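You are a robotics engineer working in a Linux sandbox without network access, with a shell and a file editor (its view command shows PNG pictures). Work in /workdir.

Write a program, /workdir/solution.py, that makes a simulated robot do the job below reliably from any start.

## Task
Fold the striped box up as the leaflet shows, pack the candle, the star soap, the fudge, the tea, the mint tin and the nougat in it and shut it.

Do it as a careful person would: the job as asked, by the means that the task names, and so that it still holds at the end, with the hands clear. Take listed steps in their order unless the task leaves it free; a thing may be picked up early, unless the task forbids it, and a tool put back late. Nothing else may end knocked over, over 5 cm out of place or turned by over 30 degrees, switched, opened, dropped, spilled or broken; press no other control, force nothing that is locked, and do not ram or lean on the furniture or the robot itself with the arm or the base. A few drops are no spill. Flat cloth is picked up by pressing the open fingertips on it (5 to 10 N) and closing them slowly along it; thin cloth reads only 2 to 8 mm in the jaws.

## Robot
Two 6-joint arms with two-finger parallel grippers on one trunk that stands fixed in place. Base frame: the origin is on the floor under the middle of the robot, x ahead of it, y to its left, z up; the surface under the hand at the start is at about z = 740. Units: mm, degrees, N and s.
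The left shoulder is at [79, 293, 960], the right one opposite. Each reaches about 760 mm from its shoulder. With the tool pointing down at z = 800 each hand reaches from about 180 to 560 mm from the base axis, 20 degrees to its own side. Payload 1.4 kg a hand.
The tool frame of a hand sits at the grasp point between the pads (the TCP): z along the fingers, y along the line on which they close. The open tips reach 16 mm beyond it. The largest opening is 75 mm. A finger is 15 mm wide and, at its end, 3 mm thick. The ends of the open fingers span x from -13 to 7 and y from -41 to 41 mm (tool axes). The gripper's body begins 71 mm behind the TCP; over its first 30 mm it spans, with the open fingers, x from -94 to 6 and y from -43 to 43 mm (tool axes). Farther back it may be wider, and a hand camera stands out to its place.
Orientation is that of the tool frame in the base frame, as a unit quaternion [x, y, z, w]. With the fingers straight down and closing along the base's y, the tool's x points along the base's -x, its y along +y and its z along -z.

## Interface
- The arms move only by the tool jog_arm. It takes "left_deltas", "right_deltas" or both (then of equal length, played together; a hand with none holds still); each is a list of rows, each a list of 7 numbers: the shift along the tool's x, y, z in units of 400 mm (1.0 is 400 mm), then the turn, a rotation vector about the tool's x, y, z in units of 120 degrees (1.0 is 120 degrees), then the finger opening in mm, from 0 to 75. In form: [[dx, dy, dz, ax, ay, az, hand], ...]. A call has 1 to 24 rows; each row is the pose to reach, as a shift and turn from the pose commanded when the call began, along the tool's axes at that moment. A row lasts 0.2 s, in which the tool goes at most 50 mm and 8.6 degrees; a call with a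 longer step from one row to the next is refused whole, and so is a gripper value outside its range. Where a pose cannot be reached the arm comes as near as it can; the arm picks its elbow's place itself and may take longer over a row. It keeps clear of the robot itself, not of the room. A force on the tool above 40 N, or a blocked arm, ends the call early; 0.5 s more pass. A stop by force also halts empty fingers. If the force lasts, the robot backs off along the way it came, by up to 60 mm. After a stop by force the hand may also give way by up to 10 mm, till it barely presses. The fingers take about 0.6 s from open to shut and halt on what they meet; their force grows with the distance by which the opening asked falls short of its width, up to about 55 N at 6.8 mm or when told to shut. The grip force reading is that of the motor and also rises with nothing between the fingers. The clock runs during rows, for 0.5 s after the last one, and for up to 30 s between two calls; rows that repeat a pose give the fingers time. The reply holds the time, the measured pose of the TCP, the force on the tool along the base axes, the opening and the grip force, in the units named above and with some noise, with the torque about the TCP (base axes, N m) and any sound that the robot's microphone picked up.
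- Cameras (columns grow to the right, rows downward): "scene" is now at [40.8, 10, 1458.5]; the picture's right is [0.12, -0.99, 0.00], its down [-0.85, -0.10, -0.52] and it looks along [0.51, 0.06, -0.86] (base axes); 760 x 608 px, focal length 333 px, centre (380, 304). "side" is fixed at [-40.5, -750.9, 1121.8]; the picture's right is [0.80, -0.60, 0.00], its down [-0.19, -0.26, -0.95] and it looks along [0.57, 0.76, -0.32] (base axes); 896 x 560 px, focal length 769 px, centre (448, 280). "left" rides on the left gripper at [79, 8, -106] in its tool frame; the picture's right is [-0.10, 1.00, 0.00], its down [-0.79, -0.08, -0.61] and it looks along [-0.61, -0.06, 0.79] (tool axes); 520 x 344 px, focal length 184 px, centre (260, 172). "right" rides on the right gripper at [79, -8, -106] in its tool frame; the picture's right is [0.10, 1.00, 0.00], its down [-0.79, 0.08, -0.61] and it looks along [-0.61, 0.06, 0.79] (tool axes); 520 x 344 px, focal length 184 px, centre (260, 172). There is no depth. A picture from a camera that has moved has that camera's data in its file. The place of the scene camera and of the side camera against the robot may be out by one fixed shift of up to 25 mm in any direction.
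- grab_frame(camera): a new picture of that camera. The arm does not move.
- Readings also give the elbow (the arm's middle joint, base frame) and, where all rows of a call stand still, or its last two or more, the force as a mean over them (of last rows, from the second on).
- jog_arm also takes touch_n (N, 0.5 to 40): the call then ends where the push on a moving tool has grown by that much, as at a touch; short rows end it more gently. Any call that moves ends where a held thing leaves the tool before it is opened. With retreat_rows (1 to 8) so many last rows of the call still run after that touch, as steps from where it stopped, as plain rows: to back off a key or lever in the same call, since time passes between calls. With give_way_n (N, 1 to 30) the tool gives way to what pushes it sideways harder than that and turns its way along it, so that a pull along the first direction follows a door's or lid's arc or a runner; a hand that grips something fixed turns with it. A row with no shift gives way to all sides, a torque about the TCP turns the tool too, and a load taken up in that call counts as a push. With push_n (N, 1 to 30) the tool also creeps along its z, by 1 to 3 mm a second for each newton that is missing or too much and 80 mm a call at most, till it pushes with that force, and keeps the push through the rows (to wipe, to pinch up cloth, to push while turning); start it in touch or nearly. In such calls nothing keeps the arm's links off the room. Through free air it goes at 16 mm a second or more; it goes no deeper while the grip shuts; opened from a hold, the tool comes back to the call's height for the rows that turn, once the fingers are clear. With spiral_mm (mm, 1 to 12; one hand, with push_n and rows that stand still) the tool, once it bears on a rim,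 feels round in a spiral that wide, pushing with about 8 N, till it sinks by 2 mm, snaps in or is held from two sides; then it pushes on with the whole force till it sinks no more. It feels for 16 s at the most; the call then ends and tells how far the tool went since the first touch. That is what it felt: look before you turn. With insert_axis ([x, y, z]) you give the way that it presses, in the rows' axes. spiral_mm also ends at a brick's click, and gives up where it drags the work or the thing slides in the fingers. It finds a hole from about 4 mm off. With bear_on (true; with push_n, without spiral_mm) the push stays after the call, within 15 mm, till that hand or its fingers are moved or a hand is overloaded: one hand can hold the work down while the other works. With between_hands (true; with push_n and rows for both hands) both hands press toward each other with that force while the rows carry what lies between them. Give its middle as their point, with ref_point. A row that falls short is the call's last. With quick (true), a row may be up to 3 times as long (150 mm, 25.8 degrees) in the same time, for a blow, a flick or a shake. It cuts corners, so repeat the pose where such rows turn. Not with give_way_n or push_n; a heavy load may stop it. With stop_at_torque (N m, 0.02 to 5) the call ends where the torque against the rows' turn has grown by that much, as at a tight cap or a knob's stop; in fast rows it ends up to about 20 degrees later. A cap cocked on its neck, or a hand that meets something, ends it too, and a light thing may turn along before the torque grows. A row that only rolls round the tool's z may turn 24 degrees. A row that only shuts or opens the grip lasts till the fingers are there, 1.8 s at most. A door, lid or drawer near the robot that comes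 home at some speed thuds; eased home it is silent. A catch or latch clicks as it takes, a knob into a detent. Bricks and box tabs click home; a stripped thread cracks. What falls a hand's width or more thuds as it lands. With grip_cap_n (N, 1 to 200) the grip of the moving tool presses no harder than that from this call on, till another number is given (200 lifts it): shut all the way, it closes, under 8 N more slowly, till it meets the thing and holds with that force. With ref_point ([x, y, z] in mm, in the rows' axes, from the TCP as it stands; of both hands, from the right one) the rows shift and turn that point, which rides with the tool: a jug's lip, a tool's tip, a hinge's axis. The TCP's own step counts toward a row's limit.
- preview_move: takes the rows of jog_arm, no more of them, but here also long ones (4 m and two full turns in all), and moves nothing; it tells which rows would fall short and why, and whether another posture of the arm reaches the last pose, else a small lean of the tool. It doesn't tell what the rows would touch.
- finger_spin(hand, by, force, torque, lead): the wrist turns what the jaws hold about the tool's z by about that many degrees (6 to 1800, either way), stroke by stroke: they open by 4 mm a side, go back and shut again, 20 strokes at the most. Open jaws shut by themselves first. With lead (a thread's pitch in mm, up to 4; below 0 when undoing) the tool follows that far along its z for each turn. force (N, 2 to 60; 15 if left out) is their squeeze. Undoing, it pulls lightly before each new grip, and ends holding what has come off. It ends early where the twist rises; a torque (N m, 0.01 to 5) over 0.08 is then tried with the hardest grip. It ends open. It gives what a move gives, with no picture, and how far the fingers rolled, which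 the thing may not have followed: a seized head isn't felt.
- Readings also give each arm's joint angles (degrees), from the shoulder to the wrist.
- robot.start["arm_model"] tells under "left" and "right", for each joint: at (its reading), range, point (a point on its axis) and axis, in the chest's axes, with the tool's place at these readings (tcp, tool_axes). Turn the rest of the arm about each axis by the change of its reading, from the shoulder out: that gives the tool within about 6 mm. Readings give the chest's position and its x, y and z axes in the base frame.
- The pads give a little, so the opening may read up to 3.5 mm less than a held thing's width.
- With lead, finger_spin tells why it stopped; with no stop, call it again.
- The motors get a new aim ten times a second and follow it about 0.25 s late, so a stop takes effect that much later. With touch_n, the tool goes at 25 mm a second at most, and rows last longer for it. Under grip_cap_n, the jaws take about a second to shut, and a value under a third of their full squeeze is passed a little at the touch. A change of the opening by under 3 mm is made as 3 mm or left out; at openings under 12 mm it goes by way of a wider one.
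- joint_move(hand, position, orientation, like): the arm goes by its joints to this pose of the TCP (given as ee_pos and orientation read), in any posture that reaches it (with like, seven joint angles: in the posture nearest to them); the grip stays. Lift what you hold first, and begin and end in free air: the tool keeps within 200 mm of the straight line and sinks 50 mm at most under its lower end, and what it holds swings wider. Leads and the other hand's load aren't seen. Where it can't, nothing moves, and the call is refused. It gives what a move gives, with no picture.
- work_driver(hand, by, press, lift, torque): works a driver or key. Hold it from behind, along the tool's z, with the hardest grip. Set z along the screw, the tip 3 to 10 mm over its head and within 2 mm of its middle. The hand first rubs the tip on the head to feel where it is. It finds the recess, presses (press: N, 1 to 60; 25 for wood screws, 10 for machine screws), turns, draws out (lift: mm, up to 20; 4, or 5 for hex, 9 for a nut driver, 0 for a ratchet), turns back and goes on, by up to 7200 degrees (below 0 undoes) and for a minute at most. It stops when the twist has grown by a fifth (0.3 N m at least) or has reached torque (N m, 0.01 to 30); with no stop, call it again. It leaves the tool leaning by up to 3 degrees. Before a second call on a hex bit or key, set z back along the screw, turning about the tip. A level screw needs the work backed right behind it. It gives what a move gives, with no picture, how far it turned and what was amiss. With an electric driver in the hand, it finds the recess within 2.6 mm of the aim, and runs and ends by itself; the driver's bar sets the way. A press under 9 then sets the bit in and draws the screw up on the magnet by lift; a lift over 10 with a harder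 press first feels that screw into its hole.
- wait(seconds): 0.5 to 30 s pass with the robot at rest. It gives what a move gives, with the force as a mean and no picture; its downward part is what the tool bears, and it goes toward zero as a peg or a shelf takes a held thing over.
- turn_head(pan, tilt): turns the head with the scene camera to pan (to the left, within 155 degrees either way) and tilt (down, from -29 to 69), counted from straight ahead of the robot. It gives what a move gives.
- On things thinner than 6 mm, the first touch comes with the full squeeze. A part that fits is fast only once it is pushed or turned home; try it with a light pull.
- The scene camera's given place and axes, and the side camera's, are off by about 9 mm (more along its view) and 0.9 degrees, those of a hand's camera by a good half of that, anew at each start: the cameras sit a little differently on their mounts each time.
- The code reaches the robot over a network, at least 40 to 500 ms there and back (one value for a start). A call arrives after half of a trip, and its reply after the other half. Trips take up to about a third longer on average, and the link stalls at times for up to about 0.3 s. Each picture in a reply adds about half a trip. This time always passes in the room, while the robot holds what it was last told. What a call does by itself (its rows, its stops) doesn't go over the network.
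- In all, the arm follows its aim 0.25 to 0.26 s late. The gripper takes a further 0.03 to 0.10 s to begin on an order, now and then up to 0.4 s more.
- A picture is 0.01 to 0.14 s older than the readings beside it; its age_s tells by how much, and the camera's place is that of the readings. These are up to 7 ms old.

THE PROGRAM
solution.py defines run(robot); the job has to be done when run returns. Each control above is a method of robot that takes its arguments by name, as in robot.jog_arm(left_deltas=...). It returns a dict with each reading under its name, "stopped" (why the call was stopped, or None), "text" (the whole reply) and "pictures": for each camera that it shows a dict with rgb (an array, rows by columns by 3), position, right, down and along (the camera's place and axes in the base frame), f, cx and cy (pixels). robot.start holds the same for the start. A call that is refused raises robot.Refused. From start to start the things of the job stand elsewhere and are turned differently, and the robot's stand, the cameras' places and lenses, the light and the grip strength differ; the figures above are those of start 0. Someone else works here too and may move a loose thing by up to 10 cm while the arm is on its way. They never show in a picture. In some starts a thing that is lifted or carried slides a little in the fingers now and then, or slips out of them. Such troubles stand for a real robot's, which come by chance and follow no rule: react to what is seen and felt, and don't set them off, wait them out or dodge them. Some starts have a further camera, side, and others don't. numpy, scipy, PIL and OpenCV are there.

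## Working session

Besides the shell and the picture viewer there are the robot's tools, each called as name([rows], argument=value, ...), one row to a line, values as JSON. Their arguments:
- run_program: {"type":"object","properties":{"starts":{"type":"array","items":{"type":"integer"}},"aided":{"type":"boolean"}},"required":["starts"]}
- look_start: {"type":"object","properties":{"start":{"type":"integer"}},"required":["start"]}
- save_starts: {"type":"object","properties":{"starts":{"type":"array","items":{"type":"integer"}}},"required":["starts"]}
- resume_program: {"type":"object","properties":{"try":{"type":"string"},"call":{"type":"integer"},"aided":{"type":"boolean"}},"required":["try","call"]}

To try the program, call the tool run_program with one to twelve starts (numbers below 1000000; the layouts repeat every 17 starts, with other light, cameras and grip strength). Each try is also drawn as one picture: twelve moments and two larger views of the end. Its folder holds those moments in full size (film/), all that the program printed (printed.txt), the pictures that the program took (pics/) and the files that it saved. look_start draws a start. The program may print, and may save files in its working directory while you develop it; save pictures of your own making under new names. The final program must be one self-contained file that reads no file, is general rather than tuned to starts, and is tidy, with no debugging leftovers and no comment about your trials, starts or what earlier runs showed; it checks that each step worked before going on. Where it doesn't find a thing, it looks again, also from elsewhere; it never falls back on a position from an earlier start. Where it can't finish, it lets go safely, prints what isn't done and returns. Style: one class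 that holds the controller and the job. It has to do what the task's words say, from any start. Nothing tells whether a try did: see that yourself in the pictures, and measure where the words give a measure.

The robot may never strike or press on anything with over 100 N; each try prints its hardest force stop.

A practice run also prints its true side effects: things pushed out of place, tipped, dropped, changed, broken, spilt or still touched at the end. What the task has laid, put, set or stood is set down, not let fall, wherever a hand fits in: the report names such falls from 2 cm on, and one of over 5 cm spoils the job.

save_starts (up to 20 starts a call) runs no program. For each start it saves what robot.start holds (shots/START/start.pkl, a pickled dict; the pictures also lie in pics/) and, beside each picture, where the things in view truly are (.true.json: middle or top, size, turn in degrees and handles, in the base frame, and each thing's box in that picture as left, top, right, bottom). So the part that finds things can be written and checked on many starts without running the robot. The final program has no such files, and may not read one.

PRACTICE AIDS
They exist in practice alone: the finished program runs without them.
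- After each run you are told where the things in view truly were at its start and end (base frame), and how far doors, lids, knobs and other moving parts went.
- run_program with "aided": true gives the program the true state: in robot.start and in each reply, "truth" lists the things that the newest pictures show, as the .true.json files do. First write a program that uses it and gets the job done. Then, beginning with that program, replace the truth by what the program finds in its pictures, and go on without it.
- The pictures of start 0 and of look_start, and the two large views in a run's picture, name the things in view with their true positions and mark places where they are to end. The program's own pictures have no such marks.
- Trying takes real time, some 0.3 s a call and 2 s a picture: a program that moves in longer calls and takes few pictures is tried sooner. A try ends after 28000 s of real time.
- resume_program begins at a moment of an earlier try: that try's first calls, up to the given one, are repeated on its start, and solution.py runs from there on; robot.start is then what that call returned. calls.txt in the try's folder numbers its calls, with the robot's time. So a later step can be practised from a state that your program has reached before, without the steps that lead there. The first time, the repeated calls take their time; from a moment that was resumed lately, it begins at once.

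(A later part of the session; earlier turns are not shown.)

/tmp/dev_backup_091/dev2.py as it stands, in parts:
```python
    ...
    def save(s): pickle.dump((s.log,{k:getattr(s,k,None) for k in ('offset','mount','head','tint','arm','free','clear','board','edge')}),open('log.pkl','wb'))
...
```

```bash
cd /workdir; wc -l solution.py dev/{core,sight,setup,fold,treats,lid,pack}.py; cmp solution.py /tmp/solution_091.py && echo same; cat dev/pack.py
```

```text
  1961 solution.py
   298 dev/core.py
   354 dev/sight.py
   550 dev/setup.py
   318 dev/fold.py
    28 dev/treats.py
   175 dev/lid.py
   246 dev/pack.py
  3930 total
same
from lid import *
from functools import partial


def swung(*names, **others):
    """States with one of these panels at an angle from flat to upright."""
    return [others | {name: angle} for name in names for angle in (0, 30, 60, 85)]


class Pack(Lid):
    # Treats

    def find_at(self, foot, across=0):
        return Find(foot, across, apply(inv(self.box), foot))

    def ground(self, point):
        """The height of what a treat stands on at this place."""
        on_board = cv2.pointPolygonTest(self.board.astype(np.float32), tuple(map(float, point[:2])), False) > 0
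        return TABLE + (CARD if in_box(self.find_at(point).local) else BOARD if on_board else 0)

    def spot(self, view, treat):
        """Where a picture shows a treat, by the colour and size of its top; or None."""
        C, rgb = self.camera(view), blur(view["rgb"], 0.7)
        tint, bright = self.tint[view["camera"]]
        colour, light = np.log(rgb[..., ::2] / rgb[..., 1:2]) - tint, rgb.max(2)
        mask = ((colour > treat.low) & (colour < treat.high)).all(2) & (light > treat.light * bright)
        count, labels, stats, _ = cv2.connectedComponentsWithStats(cv2.dilate(mask.astype(np.uint8), disc(1)))
        best = 0.55, None
        for label in np.nonzero(stats[1:, 4] > 50)[0] + 1:
            blob = mask & (labels == label)
            top = blob & (light > 0.75 * np.percentile(light[blob], 75))
            outline = max(outlines(closed(top, 2)), key=len)[:, 0]
            sight, z = rays(view, C, outline), TABLE + BOARD
            if sight[:, 2].max() > -0.2 or outline.min() < 2 or (outline > 2 * view["centre"] - 2).any():
                continue
            for _ in range(2):
                points = C[:3, 3] + sight * (z + treat.height - C[2, 3]) / sight[:, 2:]
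                z = self.ground(points.mean(0))
            hull = cv2.convexHull(points[:, :2].astype(np.float32))
            shape = cv2.moments(hull)
            miss = abs(np.log(shape["m00"] / treat.area + 1e-9))
            middle = np.array([shape["m10"], shape["m01"]]) / max(shape["m00"], 1)
            away = min(np.linalg.norm(middle - centre) for centre in (self.board.mean(0), self.box[:2, 3]))
            solid = top.sum() / max(cv2.contourArea(cv2.convexHull(outline)), top.sum())
            fill = solid * shape["m00"] / (np.pi * cv2.minEnclosingCircle(hull)[1] ** 2)
            if miss < best[0] and away < 260 and fill > treat.fill:
                if treat.corners == 5:
                    across = np.angle((((points[:, :2] - middle) @ (1, 1j)) ** 5).sum(), deg=True) / 5 + 90
                else:
                    _, (a, b), turn = cv2.minAreaRect(hull)
                    across = turn + 90 * (a > b)
                best = miss, self.find_at(np.r_[middle, z], across)
        return best[1]

    def note_treats(self, camera, names=TREATS):
        """Takes a picture, and keeps and returns the places of those treats that it shows."""
        view = self.look(camera)
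        found = {name: find for looks in (UNDERSIDES, TREATS) for name in names if name in looks and (find := self.spot(view, looks[name]))}
        self.treats.update(found)
        return found

    def unpacked(self):
        return [name for name in TREATS if name not in self.treats or not in_box(self.treats[name].local)]

    def seek(self, name):
        """Looks for a treat from the head, and then with the left hand from above the board and the box."""
        self.find_box()
        self.park("right")
        if name in self.note_treats("scene"):
            return
        for middle in self.board.mean(0), self.box[:2, 3]:
            outward = heading(middle - self.arm["left"]["base"][:2])
            for turn in 180, 110, 250:
                T = place([*middle, TABLE + 150] - 60 * towards(outward), stance(outward + turn, 20, outward))
                if self.reachable("left", T):
                    self.swing("left", T, grip=75)
                    if self.note_treats("left", [name]):
                        return
        raise Trouble(f"the {name} wasn't found")

    def drop_way(self, name, lean, tilt=0):
        """From above down into a treat's place in the box; or into the roomiest one, if another treat lies there."""
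        packed = KDTree([1000 * V] + [find.local for other, find in self.treats.items() if other != name and in_box(find.local)])
        slots = [np.r_[treat.slot, CARD + 0.5] for treat in (TREATS[name], *TREATS.values())]
        T = treat_hold(name, max(slots, key=lambda slot: min(packed.query(slot)[0], 34)), 270, lean, tilt)
        return [pose(UP * 85) @ T, T]

    def treat_ways(self, name):
        """How the left hand takes a treat where it lies, and how it sets it down in the box."""
        foot, across, _ = self.treats[name]
        homeward = heading(self.arm["left"]["base"] - foot)
        headings = across + 90 + np.arange(0, 360, 360 / (TREATS[name].corners or 24))
        others = KDTree([0 * UP] + [find.foot for other, find in self.treats.items() if other != name])
        for spare, tilt, lean in product((32, 0), (0, 10, -10, 20, -20), (20, 26, 32, 38, 43)):
            put = self.drop_way(name, lean, tilt)
            for camera in sorted(headings, key=lambda camera: abs(wrap(camera - homeward + 25))):
                T = treat_hold(name, foot, camera, lean, tilt)
                take = [pose(UP * 25) @ T @ pose([0, 0, -50]), pose(UP * 25) @ T, T]
                room = others.query(apply(T, [TIP + 33 * V, TIP - 33 * V]))[0].min()
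                if room > spare and all(self.reachable("left", P) for P in take + [self.box @ P for P in put]):
                    return take, put
        raise Trouble(f"the {name} is out of reach")

    def check_treat(self, name):
        """A treat that lies on its side is gripped across its height."""
        width = self.state["left_width"]
        if abs(width - TREATS[name].width) > 8 and abs(width - TREATS[name].height) > 2:
            raise Trouble(f"the {name} isn't between the fingers")

    def hover(self, T):
        """Carries a treat to a pose over the box, and on again if the box has moved meanwhile."""
        for _ in range(3):
            box = self.box
            self.swing("left", box @ T)
            self.locate("scene", loose=6)
            if steps(box, self.box, 10, 6) == 1:
                self.box = box
                return
        raise Trouble("the box doesn't stand still")

    def fetch(self, name):
        take, put = self.treat_ways(name)
        for _ in range(4):
            self.swing("left", take[0], grip=62)
            if name not in self.note_treats("left", self.unpacked()):
                raise Trouble(f"the {name} isn't where it was")
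            take, put = self.treat_ways(name)
            if steps(self.goal["left"], take[0], 15, 20) == 1:
                break
        self.move("left", take, step=15, rest=1)
        self.move("left", take[-1], grip=0, rest=6, grip_cap_n=15)
        self.rep("gripped " + name, "left")
        self.check_treat(name)
        self.carrying = True
        try:
            self.move("left", take[1::-1], step=20)
            self.hover(put[0])
        except Trouble as trouble:
            if "held thing left" not in str(trouble):
                self.swing("left", take[0])
                self.move("left", take[1:], step=15, rest=1)
            raise
        self.go("left", put[1], step=12, rest=1)
        self.rep("put", "left")
        self.check_treat(name)
        self.carrying, self.treats[name] = False, self.find_at(self.tip("left"))
        self.go("left", put[1], grip=self.state["left_width"] + 8, rest=2, grip_cap_n=200)
        self.go("left", put[0], step=20, rest=1)
        self.note_treats("left", [name])
        self.lies(name)

    def pack(self, name):
        self.seek(name)
        if name in self.unpacked():
            self.fetch(name)
        if name in self.unpacked():
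            raise Trouble(f"the {name} isn't in the box")

    def pack_strays(self):
        """Makes sure that no treat lies outside the box."""
        self.find_box()
        self.note_treats("scene")
        for name in self.unpacked():
            self.pack(name)

    # The job

    def prepare_work(self):
        """Finds the blank, calibrates on it and slides it to where the right hand can begin."""
        for h in HANDS:
            self.sync(h)
        self.survey()
        self.calibrate(HIGH_POSTS)
        out = U * SIGN[self.first_side()]
        needs = [("right", self.stroke_ways(out * 91, out, (V, -V))), ("right", self.side_holds(self.first_side()))]
        self.bring(needs, [out * 151], (385, -255))
        self.calibrate(LOW_POSTS)

    def let_go(self):
        """Frees both hands, whatever they hold or press on."""
        opening, self.carrying = 12 if self.carrying else 55, False
        for h in sorted(HANDS, key=lambda h: -self.tip(h)[2]):
            with suppress(Trouble, self.robot.Refused):
                if h == "left" and self.box is not None and self.box[2, 2] < 0.99:
                    self.move(h, level(self.box) @ self.here(h), force=[0 * UP], turn=4)
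            with suppress(Trouble, self.robot.Refused):
                if 0.4 < self.state[h + "_width"] < 45:
                    self.move(h, self.hand(h), force=[0 * UP], grip=self.state[h + "_width"] + opening, rest=4, grip_cap_n=200)
                self.goal[h], self.load[h] = self.hand(h), np.zeros(3)
                if self.tip(h)[2] < TABLE + 200:
                    self.move(h, self.goal[h] @ pose([0, 0, -30]), step=12)
            for _ in range(2):
                with suppress(Trouble, self.robot.Refused):
                    self.back_off(h)
        self.box = self.box if self.box is None else level(self.box)

    def attempt(self, step, states, tries=5):
        """Does a step; after trouble it lets go, looks which of these states the box is in, and tries anew."""
        self.caution, self.allowance = dict.fromkeys(self.caution, 0), 0
        for count in range(tries):
            try:
                if count:
                    self.find_again(states)
                step()
                return True
            except Exception as trouble:
                self.say("TROUBLE", repr(trouble), self.ta(), self.tb())
                print(f"Trouble: {trouble}")
                self.allowance += 7 * isinstance(trouble, Cramped)
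                self.let_go()
        return False

    def agenda(self):
        """What is to be done, in order, with the states that each step may leave the box in."""
        yield "prepare the work", self.prepare_work, ()
        yield "raise the sides", self.raise_sides, swung("near side", "far side")
        yield "set the sides upright", self.set_sides, swung("near side", "far side")
        yield "bend the inner wall", self.bend_inner_wall, swung("inner")
        for end in "near", "far":
            states = swung(end + " front ear") + [{end + " side": 65}]
            yield f"fold the {end} front ear", partial(self.fold_front_ear, end), states
        yield "raise the front wall", self.raise_front_wall, FRONT_STATES[:2]
        yield "roll and lock the inner wall", self.close_front, FRONT_STATES
        for end in "far", "near":
            yield f"fold the {end} back ear", partial(self.fold_back_ear, end), swung(end + " back ear")
        yield "raise the back wall", self.raise_back_wall, swung("back")[:3]
        for end in "near", "far":
            yield f"crease the {end} wing", partial(self.crease_wing, end), swung(end + " wing", back=35)
        yield "crease the flap", self.crease_flap, swung("flap", back=18) + swung("flap", back=35)
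        yield "set the box down", self.set_box_down, swung("back")[:2]
        for name in TREATS:
            yield f"pack the {name}", partial(self.pack, name), ()
        yield "check that all is packed", self.pack_strays, ()
        yield "shut the lid", self.shut_lid, LID_STATES
        yield "take the hands away", self.clear_hands, LID_STATES

    def work(self):
        agenda = list(self.agenda())
        for done, (what, step, states) in enumerate(agenda):
            print(f"Next: {what}")
            if not self.attempt(step, states):
                with suppress(Trouble, self.robot.Refused):
                    self.clear_hands()
                print("Not done:", ", ".join(what for what, *_ in agenda[done:]))
                return
        print("The box is folded, packed and shut.")
```

```bash
cd /workdir; cat dev/treats.py
```

```text
from setup import *
from collections import namedtuple

# Width between the fingers, height, coloured area of the top, corners (0: round), place in the box,
# the bounds of its colour and its least brightness, both relative to the table's, and how much of a disc it must fill.
Treat = namedtuple("Treat", "width height area corners slot low high light fill", defaults=[0])
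TREATS = {"candle": Treat(37, 20, 750, 0, (-43, 28), (0.9, -0.3), (9, 9), 0.2),
          "star soap": Treat(26, 18, 980, 5, (43, 28), (0.08, -9), (0.43, -0.38), 0.8),
          "fudge": Treat(26, 19, 1220, 2, (0, 31), (0.44, -9), (0.95, -0.3), 0.2),
          "tea": Treat(38, 20, 1100, 4, (-43, -24), (-9, -9), (-0.45, -0.2), 0.2),
          "mint tin": Treat(39, 18, 720, 0, (43, -24), (-9, 0.38), (-0.12, 9), 0.2),
          "nougat": Treat(24, 18, 1050, 2, (0, -26), (0.3, 0.13), (0.9, 9), 0.2)}
# How a treat looks when it lies upside down, where that differs: the tin is bare metal below.
UNDERSIDES = {"mint tin": TREATS["mint tin"]._replace(area=1150, low=(0.08, 0.02), high=(0.25, 0.17), light=0.6, fill=0.7)}
# Where a treat stands, the heading on which the fingers close on it, and its place in the frame of the box.
Find = namedtuple("Find", "foot across local")


def in_box(local):
    return (abs(local[:2]) < (88, 68)).all()


def treat_hold(name, foot, camera, lean, tilt=0):
    """The pose that holds a treat standing at a point, the star by two notches; the hand leans to its camera's side."""
    grip = foot + 13 * UP + 10 * (TREATS[name].corners == 5) * towards(camera)
    return place(grip, rot(towards(camera), tilt) @ stance(camera, lean, camera + 180), (-2, 0, 9))
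```

```bash
cd /workdir; cat dev/core.py
```

```text
import re
from contextlib import suppress

import cv2
import numpy as np
from scipy.spatial.transform import Rotation

HANDS = ("left", "right")
U, V, UP = np.eye(3)
TIP = np.array([0.0, 0.0, 16.0])
DOWN = np.diag([-1.0, 1.0, -1.0])
# The joints that move; how stiff each is (N m a radian), and how far it sags unread (degrees for each N m).
JOINTS = [0, 1, 3, 4, 5, 6]
STIFFNESS = np.array([220.0, 350.0, 190.0, 22.0, 14.0, 11.0])
SAG = np.array([0.0, 0.08, 0.03, 0.55, 0.9, 0.0])
# Balls (x, y, z, radius) that outline an arm, in the frames of the hand, each finger, the wrist and the forearm.
FLANK = [(-11, 37, -79, 8), (-48, 39, -85, 4), (-87, 41, -75, 6), (89, 17, -127, 3)]
SPINE = [(-101, 0, -85, 6), (98, 0, -120, 7), (70, 0, -125, 6), (29, 0, -122, 6), (-46, 0, -147, 28)]
FINGER = [(4, 3, 15, 3), (0, 13, -11, 5), (2, 25, -55, 5), (-46, 24, -33, 4), (-91, 21, -55, 7)]
HULL = [[(x, side * y, z, r) for x, y, z, r in FLANK for side in (1, -1)] + SPINE,
        FINGER, [(x, -y, z, r) for x, y, z, r in FINGER],
        [(4, 0, -3, 29), (-73, 0, 7, 31), (-30, 0, -9, 30), (-73, 0, -22, 29), (-2, 0, -71, 48)],
        [(21, 5, 17, 27), (-13, -8, 19, 32), (0, 5, -33, 40), (0, 13, -79, 31), (0, 18, -143, 34), (0, 6, -200, 35),
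         (0, 0, -252, 50)]]
HULL_RADII = np.concatenate(HULL)[:, 3]


def pose(p=(0, 0, 0), R=np.eye(3)):
    T = np.zeros(np.broadcast_shapes(np.shape(p)[:-1], R.shape[:-2]) + (4, 4))
    T[..., :3, :3], T[..., :3, 3], T[..., 3, 3] = R, p, 1
    return T


def dot(a, b):
    return (a * b).sum(-1, keepdims=True)


def cross(a, b):
    return a[..., [1, 2, 0]] * b[..., [2, 0, 1]] - a[..., [2, 0, 1]] * b[..., [1, 2, 0]]


def unit(v):
    v = np.asarray(v, float)
    return v / np.linalg.norm(v, axis=-1, keepdims=True)


def rot(axis, degrees):
    axis = np.eye(3)["xyz".index(axis)] if isinstance(axis, str) else unit(axis)
    return cv2.Rodrigues(axis * np.radians(degrees))[0]


def rotvec(R):
    return np.degrees(Rotation.from_matrix(R).as_rotvec())


def inv(T):
    return pose(-T[:3, :3].T @ T[:3, 3], T[:3, :3].T)


def apply(T, points):
    shift = T[..., None, :3, 3] if np.ndim(points) > 1 else T[..., :3, 3]
    return np.asarray(points, float) @ np.swapaxes(T[..., :3, :3], -1, -2) + shift


def about(point, axis, degrees):
    """A turn round an axis through a point."""
    R = rot(axis, degrees)
    return pose(np.asarray(point, float) - R @ point, R)


def twist(x):
    return pose(x[:3], cv2.Rodrigues(np.radians(np.asarray(x[3:6], float)))[0])


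def blend(A, B, share):
    turn = Rotation.from_matrix(A[:3, :3].T @ B[:3, :3]).as_rotvec() * share
    return pose(A[:3, 3] + share * (B[:3, 3] - A[:3, 3]), A[:3, :3] @ cv2.Rodrigues(turn)[0])


def steps(A, B, shift, turn):
    """How many steps of at most this shift and turn lead from one pose to another."""
    D = inv(A) @ B
    return int(np.ceil(max(np.linalg.norm(D[:3, 3]) / shift, np.linalg.norm(rotvec(D[:3, :3])) / turn, 0.01)))


def aim(fingers, camera):
    """A hand's orientation, from where its fingers point and on which side its camera is."""
    z = unit(fingers)
    x = unit(np.asarray(camera, float) - z * (z @ camera))
    return np.c_[x, np.cross(z, x), z]


def place(point, R, tip=TIP):
    """The pose that puts a spot on the hand at a point."""
    return pose(np.asarray(point, float) - R @ np.asarray(tip, float), R)


def sin(degrees):
    return np.sin(np.radians(degrees))


def cos(degrees):
    return np.cos(np.radians(degrees))


def atan(y, x):
    return np.degrees(np.arctan2(y, x))


def acos(x):
    return np.degrees(np.arccos(np.clip(x, -1, 1)))


class Trouble(Exception):
    """A step didn't work."""


class Cramped(Trouble):
    """There is no place on the table for a step."""


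class Core:
    def __init__(self, robot):
        self.robot = robot
        self.state = robot.start
        self.clicks = 0
        self.carrying = False
        self.caution = {"body": 0, "other arm": 0}
        self.arm = {h: self.read_arm(robot.start["arm_model"][h], robot.start["chest position"]) for h in HANDS}
        self.offset = {h: np.zeros(6) for h in HANDS}
        self.sent = {h: self.reading(h) for h in HANDS}
        self.grip = {h: 75.0 for h in HANDS}
        self.load = {h: np.zeros(3) for h in HANDS}
        self.goal = {h: self.hand(h) for h in HANDS}

    # The arms

    @staticmethod
    def read_arm(model, chest):
        at = np.array(model["at"])[JOINTS]
        p = np.array(model["point"])[JOINTS] + [0, 0, round(chest[2], -1)]
        axes = unit(np.array(model["axis"])[JOINTS])
        wrist = p[5] + axes[5] * ((p[4] - p[5]) @ axes[5])
        out = unit(np.r_[p[3, :2] - p[0, :2], 0])
        fore = p[3] - p[2]
        tcp = np.array(model["tcp"]) + [0, 0, round(chest[2], -1)]
        return dict(base=np.r_[p[0, :2], p[1, 2]], shoulder=(p[1] - p[0]) @ out,
                    upper=np.linalg.norm(p[2] - p[1]), fore=np.linalg.norm(fore),
                    kink=atan(fore @ out, fore[2]) - at[1] - at[2],
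                    neck=np.linalg.norm(wrist - p[3]), wrist=np.array(model["tool_axes"]) @ (wrist - tcp),
                    range=np.array(model["range"])[JOINTS])

    def chain(self, h, q):
        """The hand's pose, and a point and an axis for each joint, at these joint angles."""
        a, (turn, lift, bend, bow, swing, roll) = self.arm[h], np.moveaxis(q, -1, 0)[..., None]
        out, left = cos(turn) * U + sin(turn) * V, cos(turn) * V - sin(turn) * U
        lean = lambda angle: sin(angle) * out + cos(angle) * UP
        pitch = lift + bend + bow
        shoulder = a["base"] + a["shoulder"] * out
        elbow = shoulder + a["upper"] * lean(lift)
        knuckle = elbow + a["fore"] * lean(lift + bend + a["kink"])
        wrist = knuckle + a["neck"] * lean(pitch)
        z, pivot = lean(pitch) * sin(swing) + left * cos(swing), lean(pitch + 90)
        x = pivot * cos(roll) + cross(z, pivot) * sin(roll)
        R = np.stack([x, cross(z, x), z], -1)
        points = np.stack([a["base"] + 0 * z, shoulder, elbow, knuckle, wrist, wrist], -2)
        return pose(wrist - R @ a["wrist"], R), points, np.stack([UP + 0 * z, left, left, left, pivot, z], -2)

    def solve(self, h, T):
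        """The joint angles for a pose; one that is too far away gets an elbow beyond its range."""
        a, x, z = self.arm[h], T[..., :3, 0], T[..., :3, 2]
        w = apply(T, a["wrist"]) - a["base"]
        turn = atan(dot(w, V), dot(w, U))
        out, left = cos(turn) * U + sin(turn) * V, cos(turn) * V - sin(turn) * U
        pitch = atan(dot(z, out), dot(z, UP)) % 360
        r, s = dot(w, out) - a["shoulder"] - a["neck"] * sin(pitch), dot(w, UP) - a["neck"] * cos(pitch)
        c = (r * r + s * s - a["upper"] ** 2 - a["fore"] ** 2) / (2 * a["upper"] * a["fore"])
        bend = acos(c) - 1000 * np.maximum(c - 0.94, 0)
        lift = atan(r, s) - atan(a["fore"] * sin(bend), a["upper"] + a["fore"] * cos(bend))
        pivot = cos(pitch) * out - sin(pitch) * UP
        roll = atan(dot(x, cross(z, pivot)), dot(x, pivot))
        bow, swing = pitch - lift - bend + a["kink"], acos(dot(z, left))
        return np.concatenate([turn, lift, bend - a["kink"], bow, swing, roll], -1)

    def margin(self, h, q):
        """How many degrees the tightest joint has to spare."""
        low, high = self.arm[h]["range"].T
        return np.minimum(np.minimum(q - low, high - q).min(-1), q[..., 2] + self.arm[h]["kink"] - 20)

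    def torques(self, h, q, force):
        """What the arm's weight, and a force at the fingertips, put on each joint (N m)."""
        T, points, axes = self.chain(h, q)
        torque = lambda point, push: dot(cross(point[..., None, :] - points, push[..., None, :]), axes)[..., 0] / 1000
        masses = [(1, points[..., 1:3, :].mean(-2), 1.3), (2, points[..., 2:4, :].mean(-2), 1.0),
                  (4, points[..., 4, :], 0.85), (5, apply(T, [-40, 0, -90]), 0.65)]
        weight = sum((np.arange(6) <= j) * torque(middle, -9.8 * mass * UP) for j, middle, mass in masses)
        return weight, torque(apply(T, TIP), force)

    def true_pose(self, h, read):
        """Where a hand really is when its pose reads like this."""
        q = self.solve(h, read)
        return self.chain(h, q + self.offset[h] + SAG * self.torques(h, q, 0 * UP)[0])[0]

    def command(self, h, T, force=0 * UP):
        """The pose and joint angles to ask for, so that the soft arm takes a true pose and pushes with a force."""
        q = self.solve(h, T)
        weight, push = self.torques(h, q, force)
        q = q - self.offset[h] - SAG * weight + np.degrees(push / STIFFNESS)
        return self.chain(h, q)[0], q

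    def within_reach(self, h, T, force, width):
        """The command for a true pose; where that can't be had, turned about the fingertips as little as need be."""
        for turns, room in ([0], 3), (range(2, 13, 2), 3), (range(0, 31, 2), -np.inf):
            turned = [about(apply(T, TIP), axis, turn) @ T for turn in turns for axis in (U, V, UP, -U, -V, -UP)]
            C, q = self.command(h, np.array(turned), force)
            gap = self.body_gap(self.hull(h, q, width), HULL_RADII)
            good = (self.margin(h, q) > 0.5) & (gap > room + self.caution["body"])
            if good.any():
                return C[good.argmax()]
        raise Trouble(f"the {h} hand can't reach {T[:3, 3].round()}")

    def reading(self, h):
        return pose(self.state[h + "_ee_pos"], Rotation.from_quat(self.state[h + "_orientation"]).as_matrix())

    def hand(self, h):
        return self.true_pose(h, self.reading(h))

    def force(self, h):
        return np.array(self.state.get(h + "_mean force", self.state[h + "_wrist_force"]))

    def call(self, name, **args):
        reply = getattr(self.robot, name)(**args)
        if "t" in reply:
            self.state = reply
            self.clicks += sum(line.count("click") for line in reply["text"].splitlines() if line.startswith("heard"))
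        return reply

    def play(self, rows, grips=None, **options):
        """Runs lists of commanded poses, one list a hand. Raises where they are cut short."""
        count = max(map(len, rows.values()))
        fill = lambda items: list(items) + list(items[-1:]) * (count - len(items))
        todo = {h: list(zip(fill(poses), fill((grips or {}).get(h) or [self.grip[h]]))) for h, poses in rows.items()}
        while any(todo.values()):
            gap, args = max(steps(self.sent[h], todo[h][0][0], 49, 8.5) for h in rows), {}
            for h in rows:
                T, width = todo[h][0]
                todo[h] = [(blend(self.sent[h], T, k / gap), width) for k in range(1, gap)] + todo[h]
                deltas = [(inv(self.sent[h]) @ T, width) for T, width in todo[h][:24]]
                args[h + "_deltas"] = [[*map(float, D[:3, 3] / 400), *map(float, rotvec(D[:3, :3]) / 120), float(np.clip(w, 0, 75))] for D, w in deltas]
            reply = self.call("jog_arm", **args, **options)
            short = [line for line in reply["text"].splitlines() if "out of reach" in line or "blocked" in line]
            why = reply["stopped"] or next(iter(short), None)
            for h in rows:
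                T, self.grip[h] = todo[h][:24][-1]
                self.sent[h] = self.reading(h) if why else T
            for h in HANDS if why else ():
                self.sync(h)
            done = 24
            if why and "held thing left" in why and not self.carrying:
                done = min(int(re.search(r"row (\d+)", reply["text"]).group(1)), *map(len, todo.values())) - 1
            elif why:
                self.caution = {part: extra + 3 * (part in why) for part, extra in self.caution.items()}
                for h in rows:
                    self.goal[h], self.load[h] = self.true_pose(h, self.sent[h]), np.zeros(3)
                    self.grip[h] = self.state[h + "_width"]
                raise Trouble(why)
            todo = {h: left[done:] for h, left in todo.items()}
        return reply

    def plan(self, h, path, grip=None, force=None, step=40, turn=7.5):
        """Rows straight through true poses; grip and force (the push, base axes) hold for the end or for each pose."""
        path = [path] if isinstance(path, np.ndarray) and path.ndim == 2 else list(path)
        force = np.zeros(3) if force is None else np.asarray(force, float)
        forces = force if force.ndim == 2 else np.linspace(self.load[h], force, len(path) + 1)[1:]
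        gradual = np.ndim(grip) > 0
        grips = grip if gradual else [self.grip[h] if grip is None else grip] * len(path)
        rows, widths = [self.sent[h]], []
        last, push, width = self.goal[h], self.load[h], self.grip[h]
        for T, next_push, next_width in zip(path, forces, grips):
            count = steps(last, T, step, turn)
            for share in np.arange(1, count + 1) / count:
                C = self.within_reach(h, blend(last, T, share), push + share * (next_push - push), max(width, next_width))
                parts = steps(rows[-1], C, 48, 8.4)
                rows += [blend(rows[-1], C, k / parts) for k in range(1, parts + 1)]
                widths += [width + share * (next_width - width) if gradual else next_width] * parts
            last, push, width = T, next_push, next_width
        self.goal[h], self.load[h] = last, push
        return rows[1:], widths

    def move(self, h, path, grip=None, force=None, step=40, turn=7.5, rest=0, **options):
        rows, widths = self.plan(h, path, grip, force, step, turn)
        return self.play({h: rows + rows[-1:] * rest}, {h: widths}, **options)

    def sync(self, h):
        """Makes the robot's commanded pose the one that the program keeps."""
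        T = self.sent[h]
        with suppress(self.robot.Refused):
            self.call("joint_move", hand=h, position=T[:3, 3].tolist(), orientation=Rotation.from_matrix(T[:3, :3]).as_quat().tolist())
```

```bash
cd /workdir; cat runs/091_start91/printed.txt | tail -30; ls runs/091_start91 runs/091_start91/film; ls runs/091_start91/pics | tail -40; tail -70 runs/091_start91/calls.txt | cut -c1-200
```

```text
Next: prepare the work
Next: raise the sides
Next: set the sides upright
Next: bend the inner wall
Next: fold the near front ear
Next: fold the far front ear
Next: raise the front wall
Next: roll and lock the inner wall
Next: fold the far back ear
Next: fold the near back ear
Next: raise the back wall
Next: crease the near wing
Next: crease the far wing
Next: crease the flap
Next: set the box down
Next: pack the candle
Next: pack the star soap
Next: pack the fudge
Trouble: the fudge isn't between the fingers
Trouble: the fudge isn't between the fingers
Trouble: the fudge isn't between the fingers
Trouble: the fudge isn't between the fingers
Trouble: the fudge isn't between the fingers
Not done: pack the fudge, pack the tea, pack the mint tin, pack the nougat, check that all is packed, shut the lid, take the hands away
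runs/091_start91:
calls.txt
film
film.png
pics
printed.txt
solution.py

runs/091_start91/film:
00_0s.png
01_81s.png
02_272s.png
03_587s.png
04_821s.png
05_1028s.png
06_1103s.png
07_1139s.png
08_1183s.png
09_1219s.png
10_1265s.png
11_1312s.png
647_left.json
647_left.png
649_left.json
649_left.png
659_scene.json
659_scene.png
660_scene.json
660_scene.png
662_right.json
662_right.png
664_scene.json
664_scene.png
665_scene.json
665_scene.png
667_right.json
667_right.png
669_scene.json
669_scene.png
671_left.json
671_left.png
673_left.json
673_left.png
683_scene.json
683_scene.png
684_scene.json
684_scene.png
686_right.json
686_right.png
688_scene.json
688_scene.png
689_scene.json
689_scene.png
691_right.json
691_right.png
693_scene.json
693_scene.png
695_left.json
695_left.png
697_left.json
697_left.png
588 1179.3 s grab_frame
589 1182.8 s jog_arm
590 1182.9 s grab_frame
591 1184.2 s grab_frame
592 1189.3 s jog_arm
593 1189.4 s grab_frame
594 1193.1 s jog_arm
595 1193.2 s grab_frame
596 1196.0 s jog_arm
597 1196.1 s grab_frame
598 1199.0 s jog_arm
599 1199.1 s grab_frame
600 1201.7 s jog_arm
601 1208.2 s jog_arm
602 1209.2 s jog_arm
603 1210.3 s jog_arm
604 1211.5 s jog_arm
605 1212.5 s jog_arm
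606 1213.6 s jog_arm
607 1216.7 s jog_arm
608 1217.8 s jog_arm
609 1217.9 s grab_frame
610 1219.1 s grab_frame
611 1224.2 s jog_arm
612 1224.3 s grab_frame
613 1228.0 s jog_arm
614 1228.1 s grab_frame
615 1229.5 s grab_frame
616 1234.7 s jog_arm
617 1234.8 s grab_frame
618 1238.5 s jog_arm
619 1238.7 s grab_frame
620 1241.3 s jog_arm
621 1241.4 s grab_frame
622 1244.2 s jog_arm
623 1244.4 s grab_frame
624 1247.0 s jog_arm
625 1253.8 s jog_arm
626 1255.3 s jog_arm
627 1257.0 s jog_arm
628 1258.2 s jog_arm
629 1259.2 s jog_arm
630 1260.2 s jog_arm
631 1263.3 s jog_arm
632 1264.4 s jog_arm
633 1264.5 s grab_frame
634 1265.5 s grab_frame
635 1271.0 s jog_arm
636 1271.1 s grab_frame
637 1274.8 s jog_arm
638 1274.9 s grab_frame
639 1276.3 s grab_frame
640 1281.1 s jog_arm
641 1281.2 s grab_frame
642 1284.8 s jog_arm
643 1284.9 s grab_frame
644 1287.7 s jog_arm
645 1287.8 s grab_frame
646 1290.7 s jog_arm
647 1290.8 s grab_frame
648 1293.4 s jog_arm
649 1300.2 s jog_arm
650 1301.3 s jog_arm
651 1302.5 s jog_arm
652 1304.1 s jog_arm
653 1305.3 s jog_arm
654 1306.5 s jog_arm
655 1307.5 s jog_arm
656 1310.8 s jog_arm
657 1312.2 s jog_arm
```

```bash
cd /workdir; ls runs/091_start91/pics | grep png | tail -70 | tr '\n' ' '; python - <<'EOF_PY'
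from PIL import Image, ImageDraw
import glob,os
fs=sorted(glob.glob('runs/091_start91/pics/*left.png'))[-20:]
W=Image.new('RGB',(520*4,344*5))
for i,f in enumerate(fs):
    im=Image.open(f).convert('RGB'); ImageDraw.Draw(im).text((5,5),os.path.basename(f),fill=(255,0,0)); W.paste(im,((i%4)*520,(i//4)*344))
W.save('v/a.png')
EOF_PY
```

```text
400_right.png 444_scene.png 445_scene.png 447_right.png 461_right.png 476_right.png 501_right.png 516_right.png 531_right.png 547_scene.png 548_scene.png 550_right.png 552_scene.png 553_scene.png 555_right.png 557_scene.png 559_left.png 561_left.png 566_scene.png 570_left.png 572_scene.png 573_scene.png 575_right.png 577_scene.png 579_left.png 581_left.png 586_scene.png 590_left.png 592_scene.png 593_scene.png 595_right.png 597_scene.png 599_left.png 601_left.png 611_scene.png 612_scene.png 614_right.png 616_scene.png 617_scene.png 619_right.png 621_scene.png 623_left.png 625_left.png 635_scene.png 636_scene.png 638_right.png 640_scene.png 641_scene.png 643_right.png 645_scene.png 647_left.png 649_left.png 659_scene.png 660_scene.png 662_right.png 664_scene.png 665_scene.png 667_right.png 669_scene.png 671_left.png 673_left.png 683_scene.png 684_scene.png 686_right.png 688_scene.png 689_scene.png 691_right.png 693_scene.png 695_left.png 697_left.png 
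```

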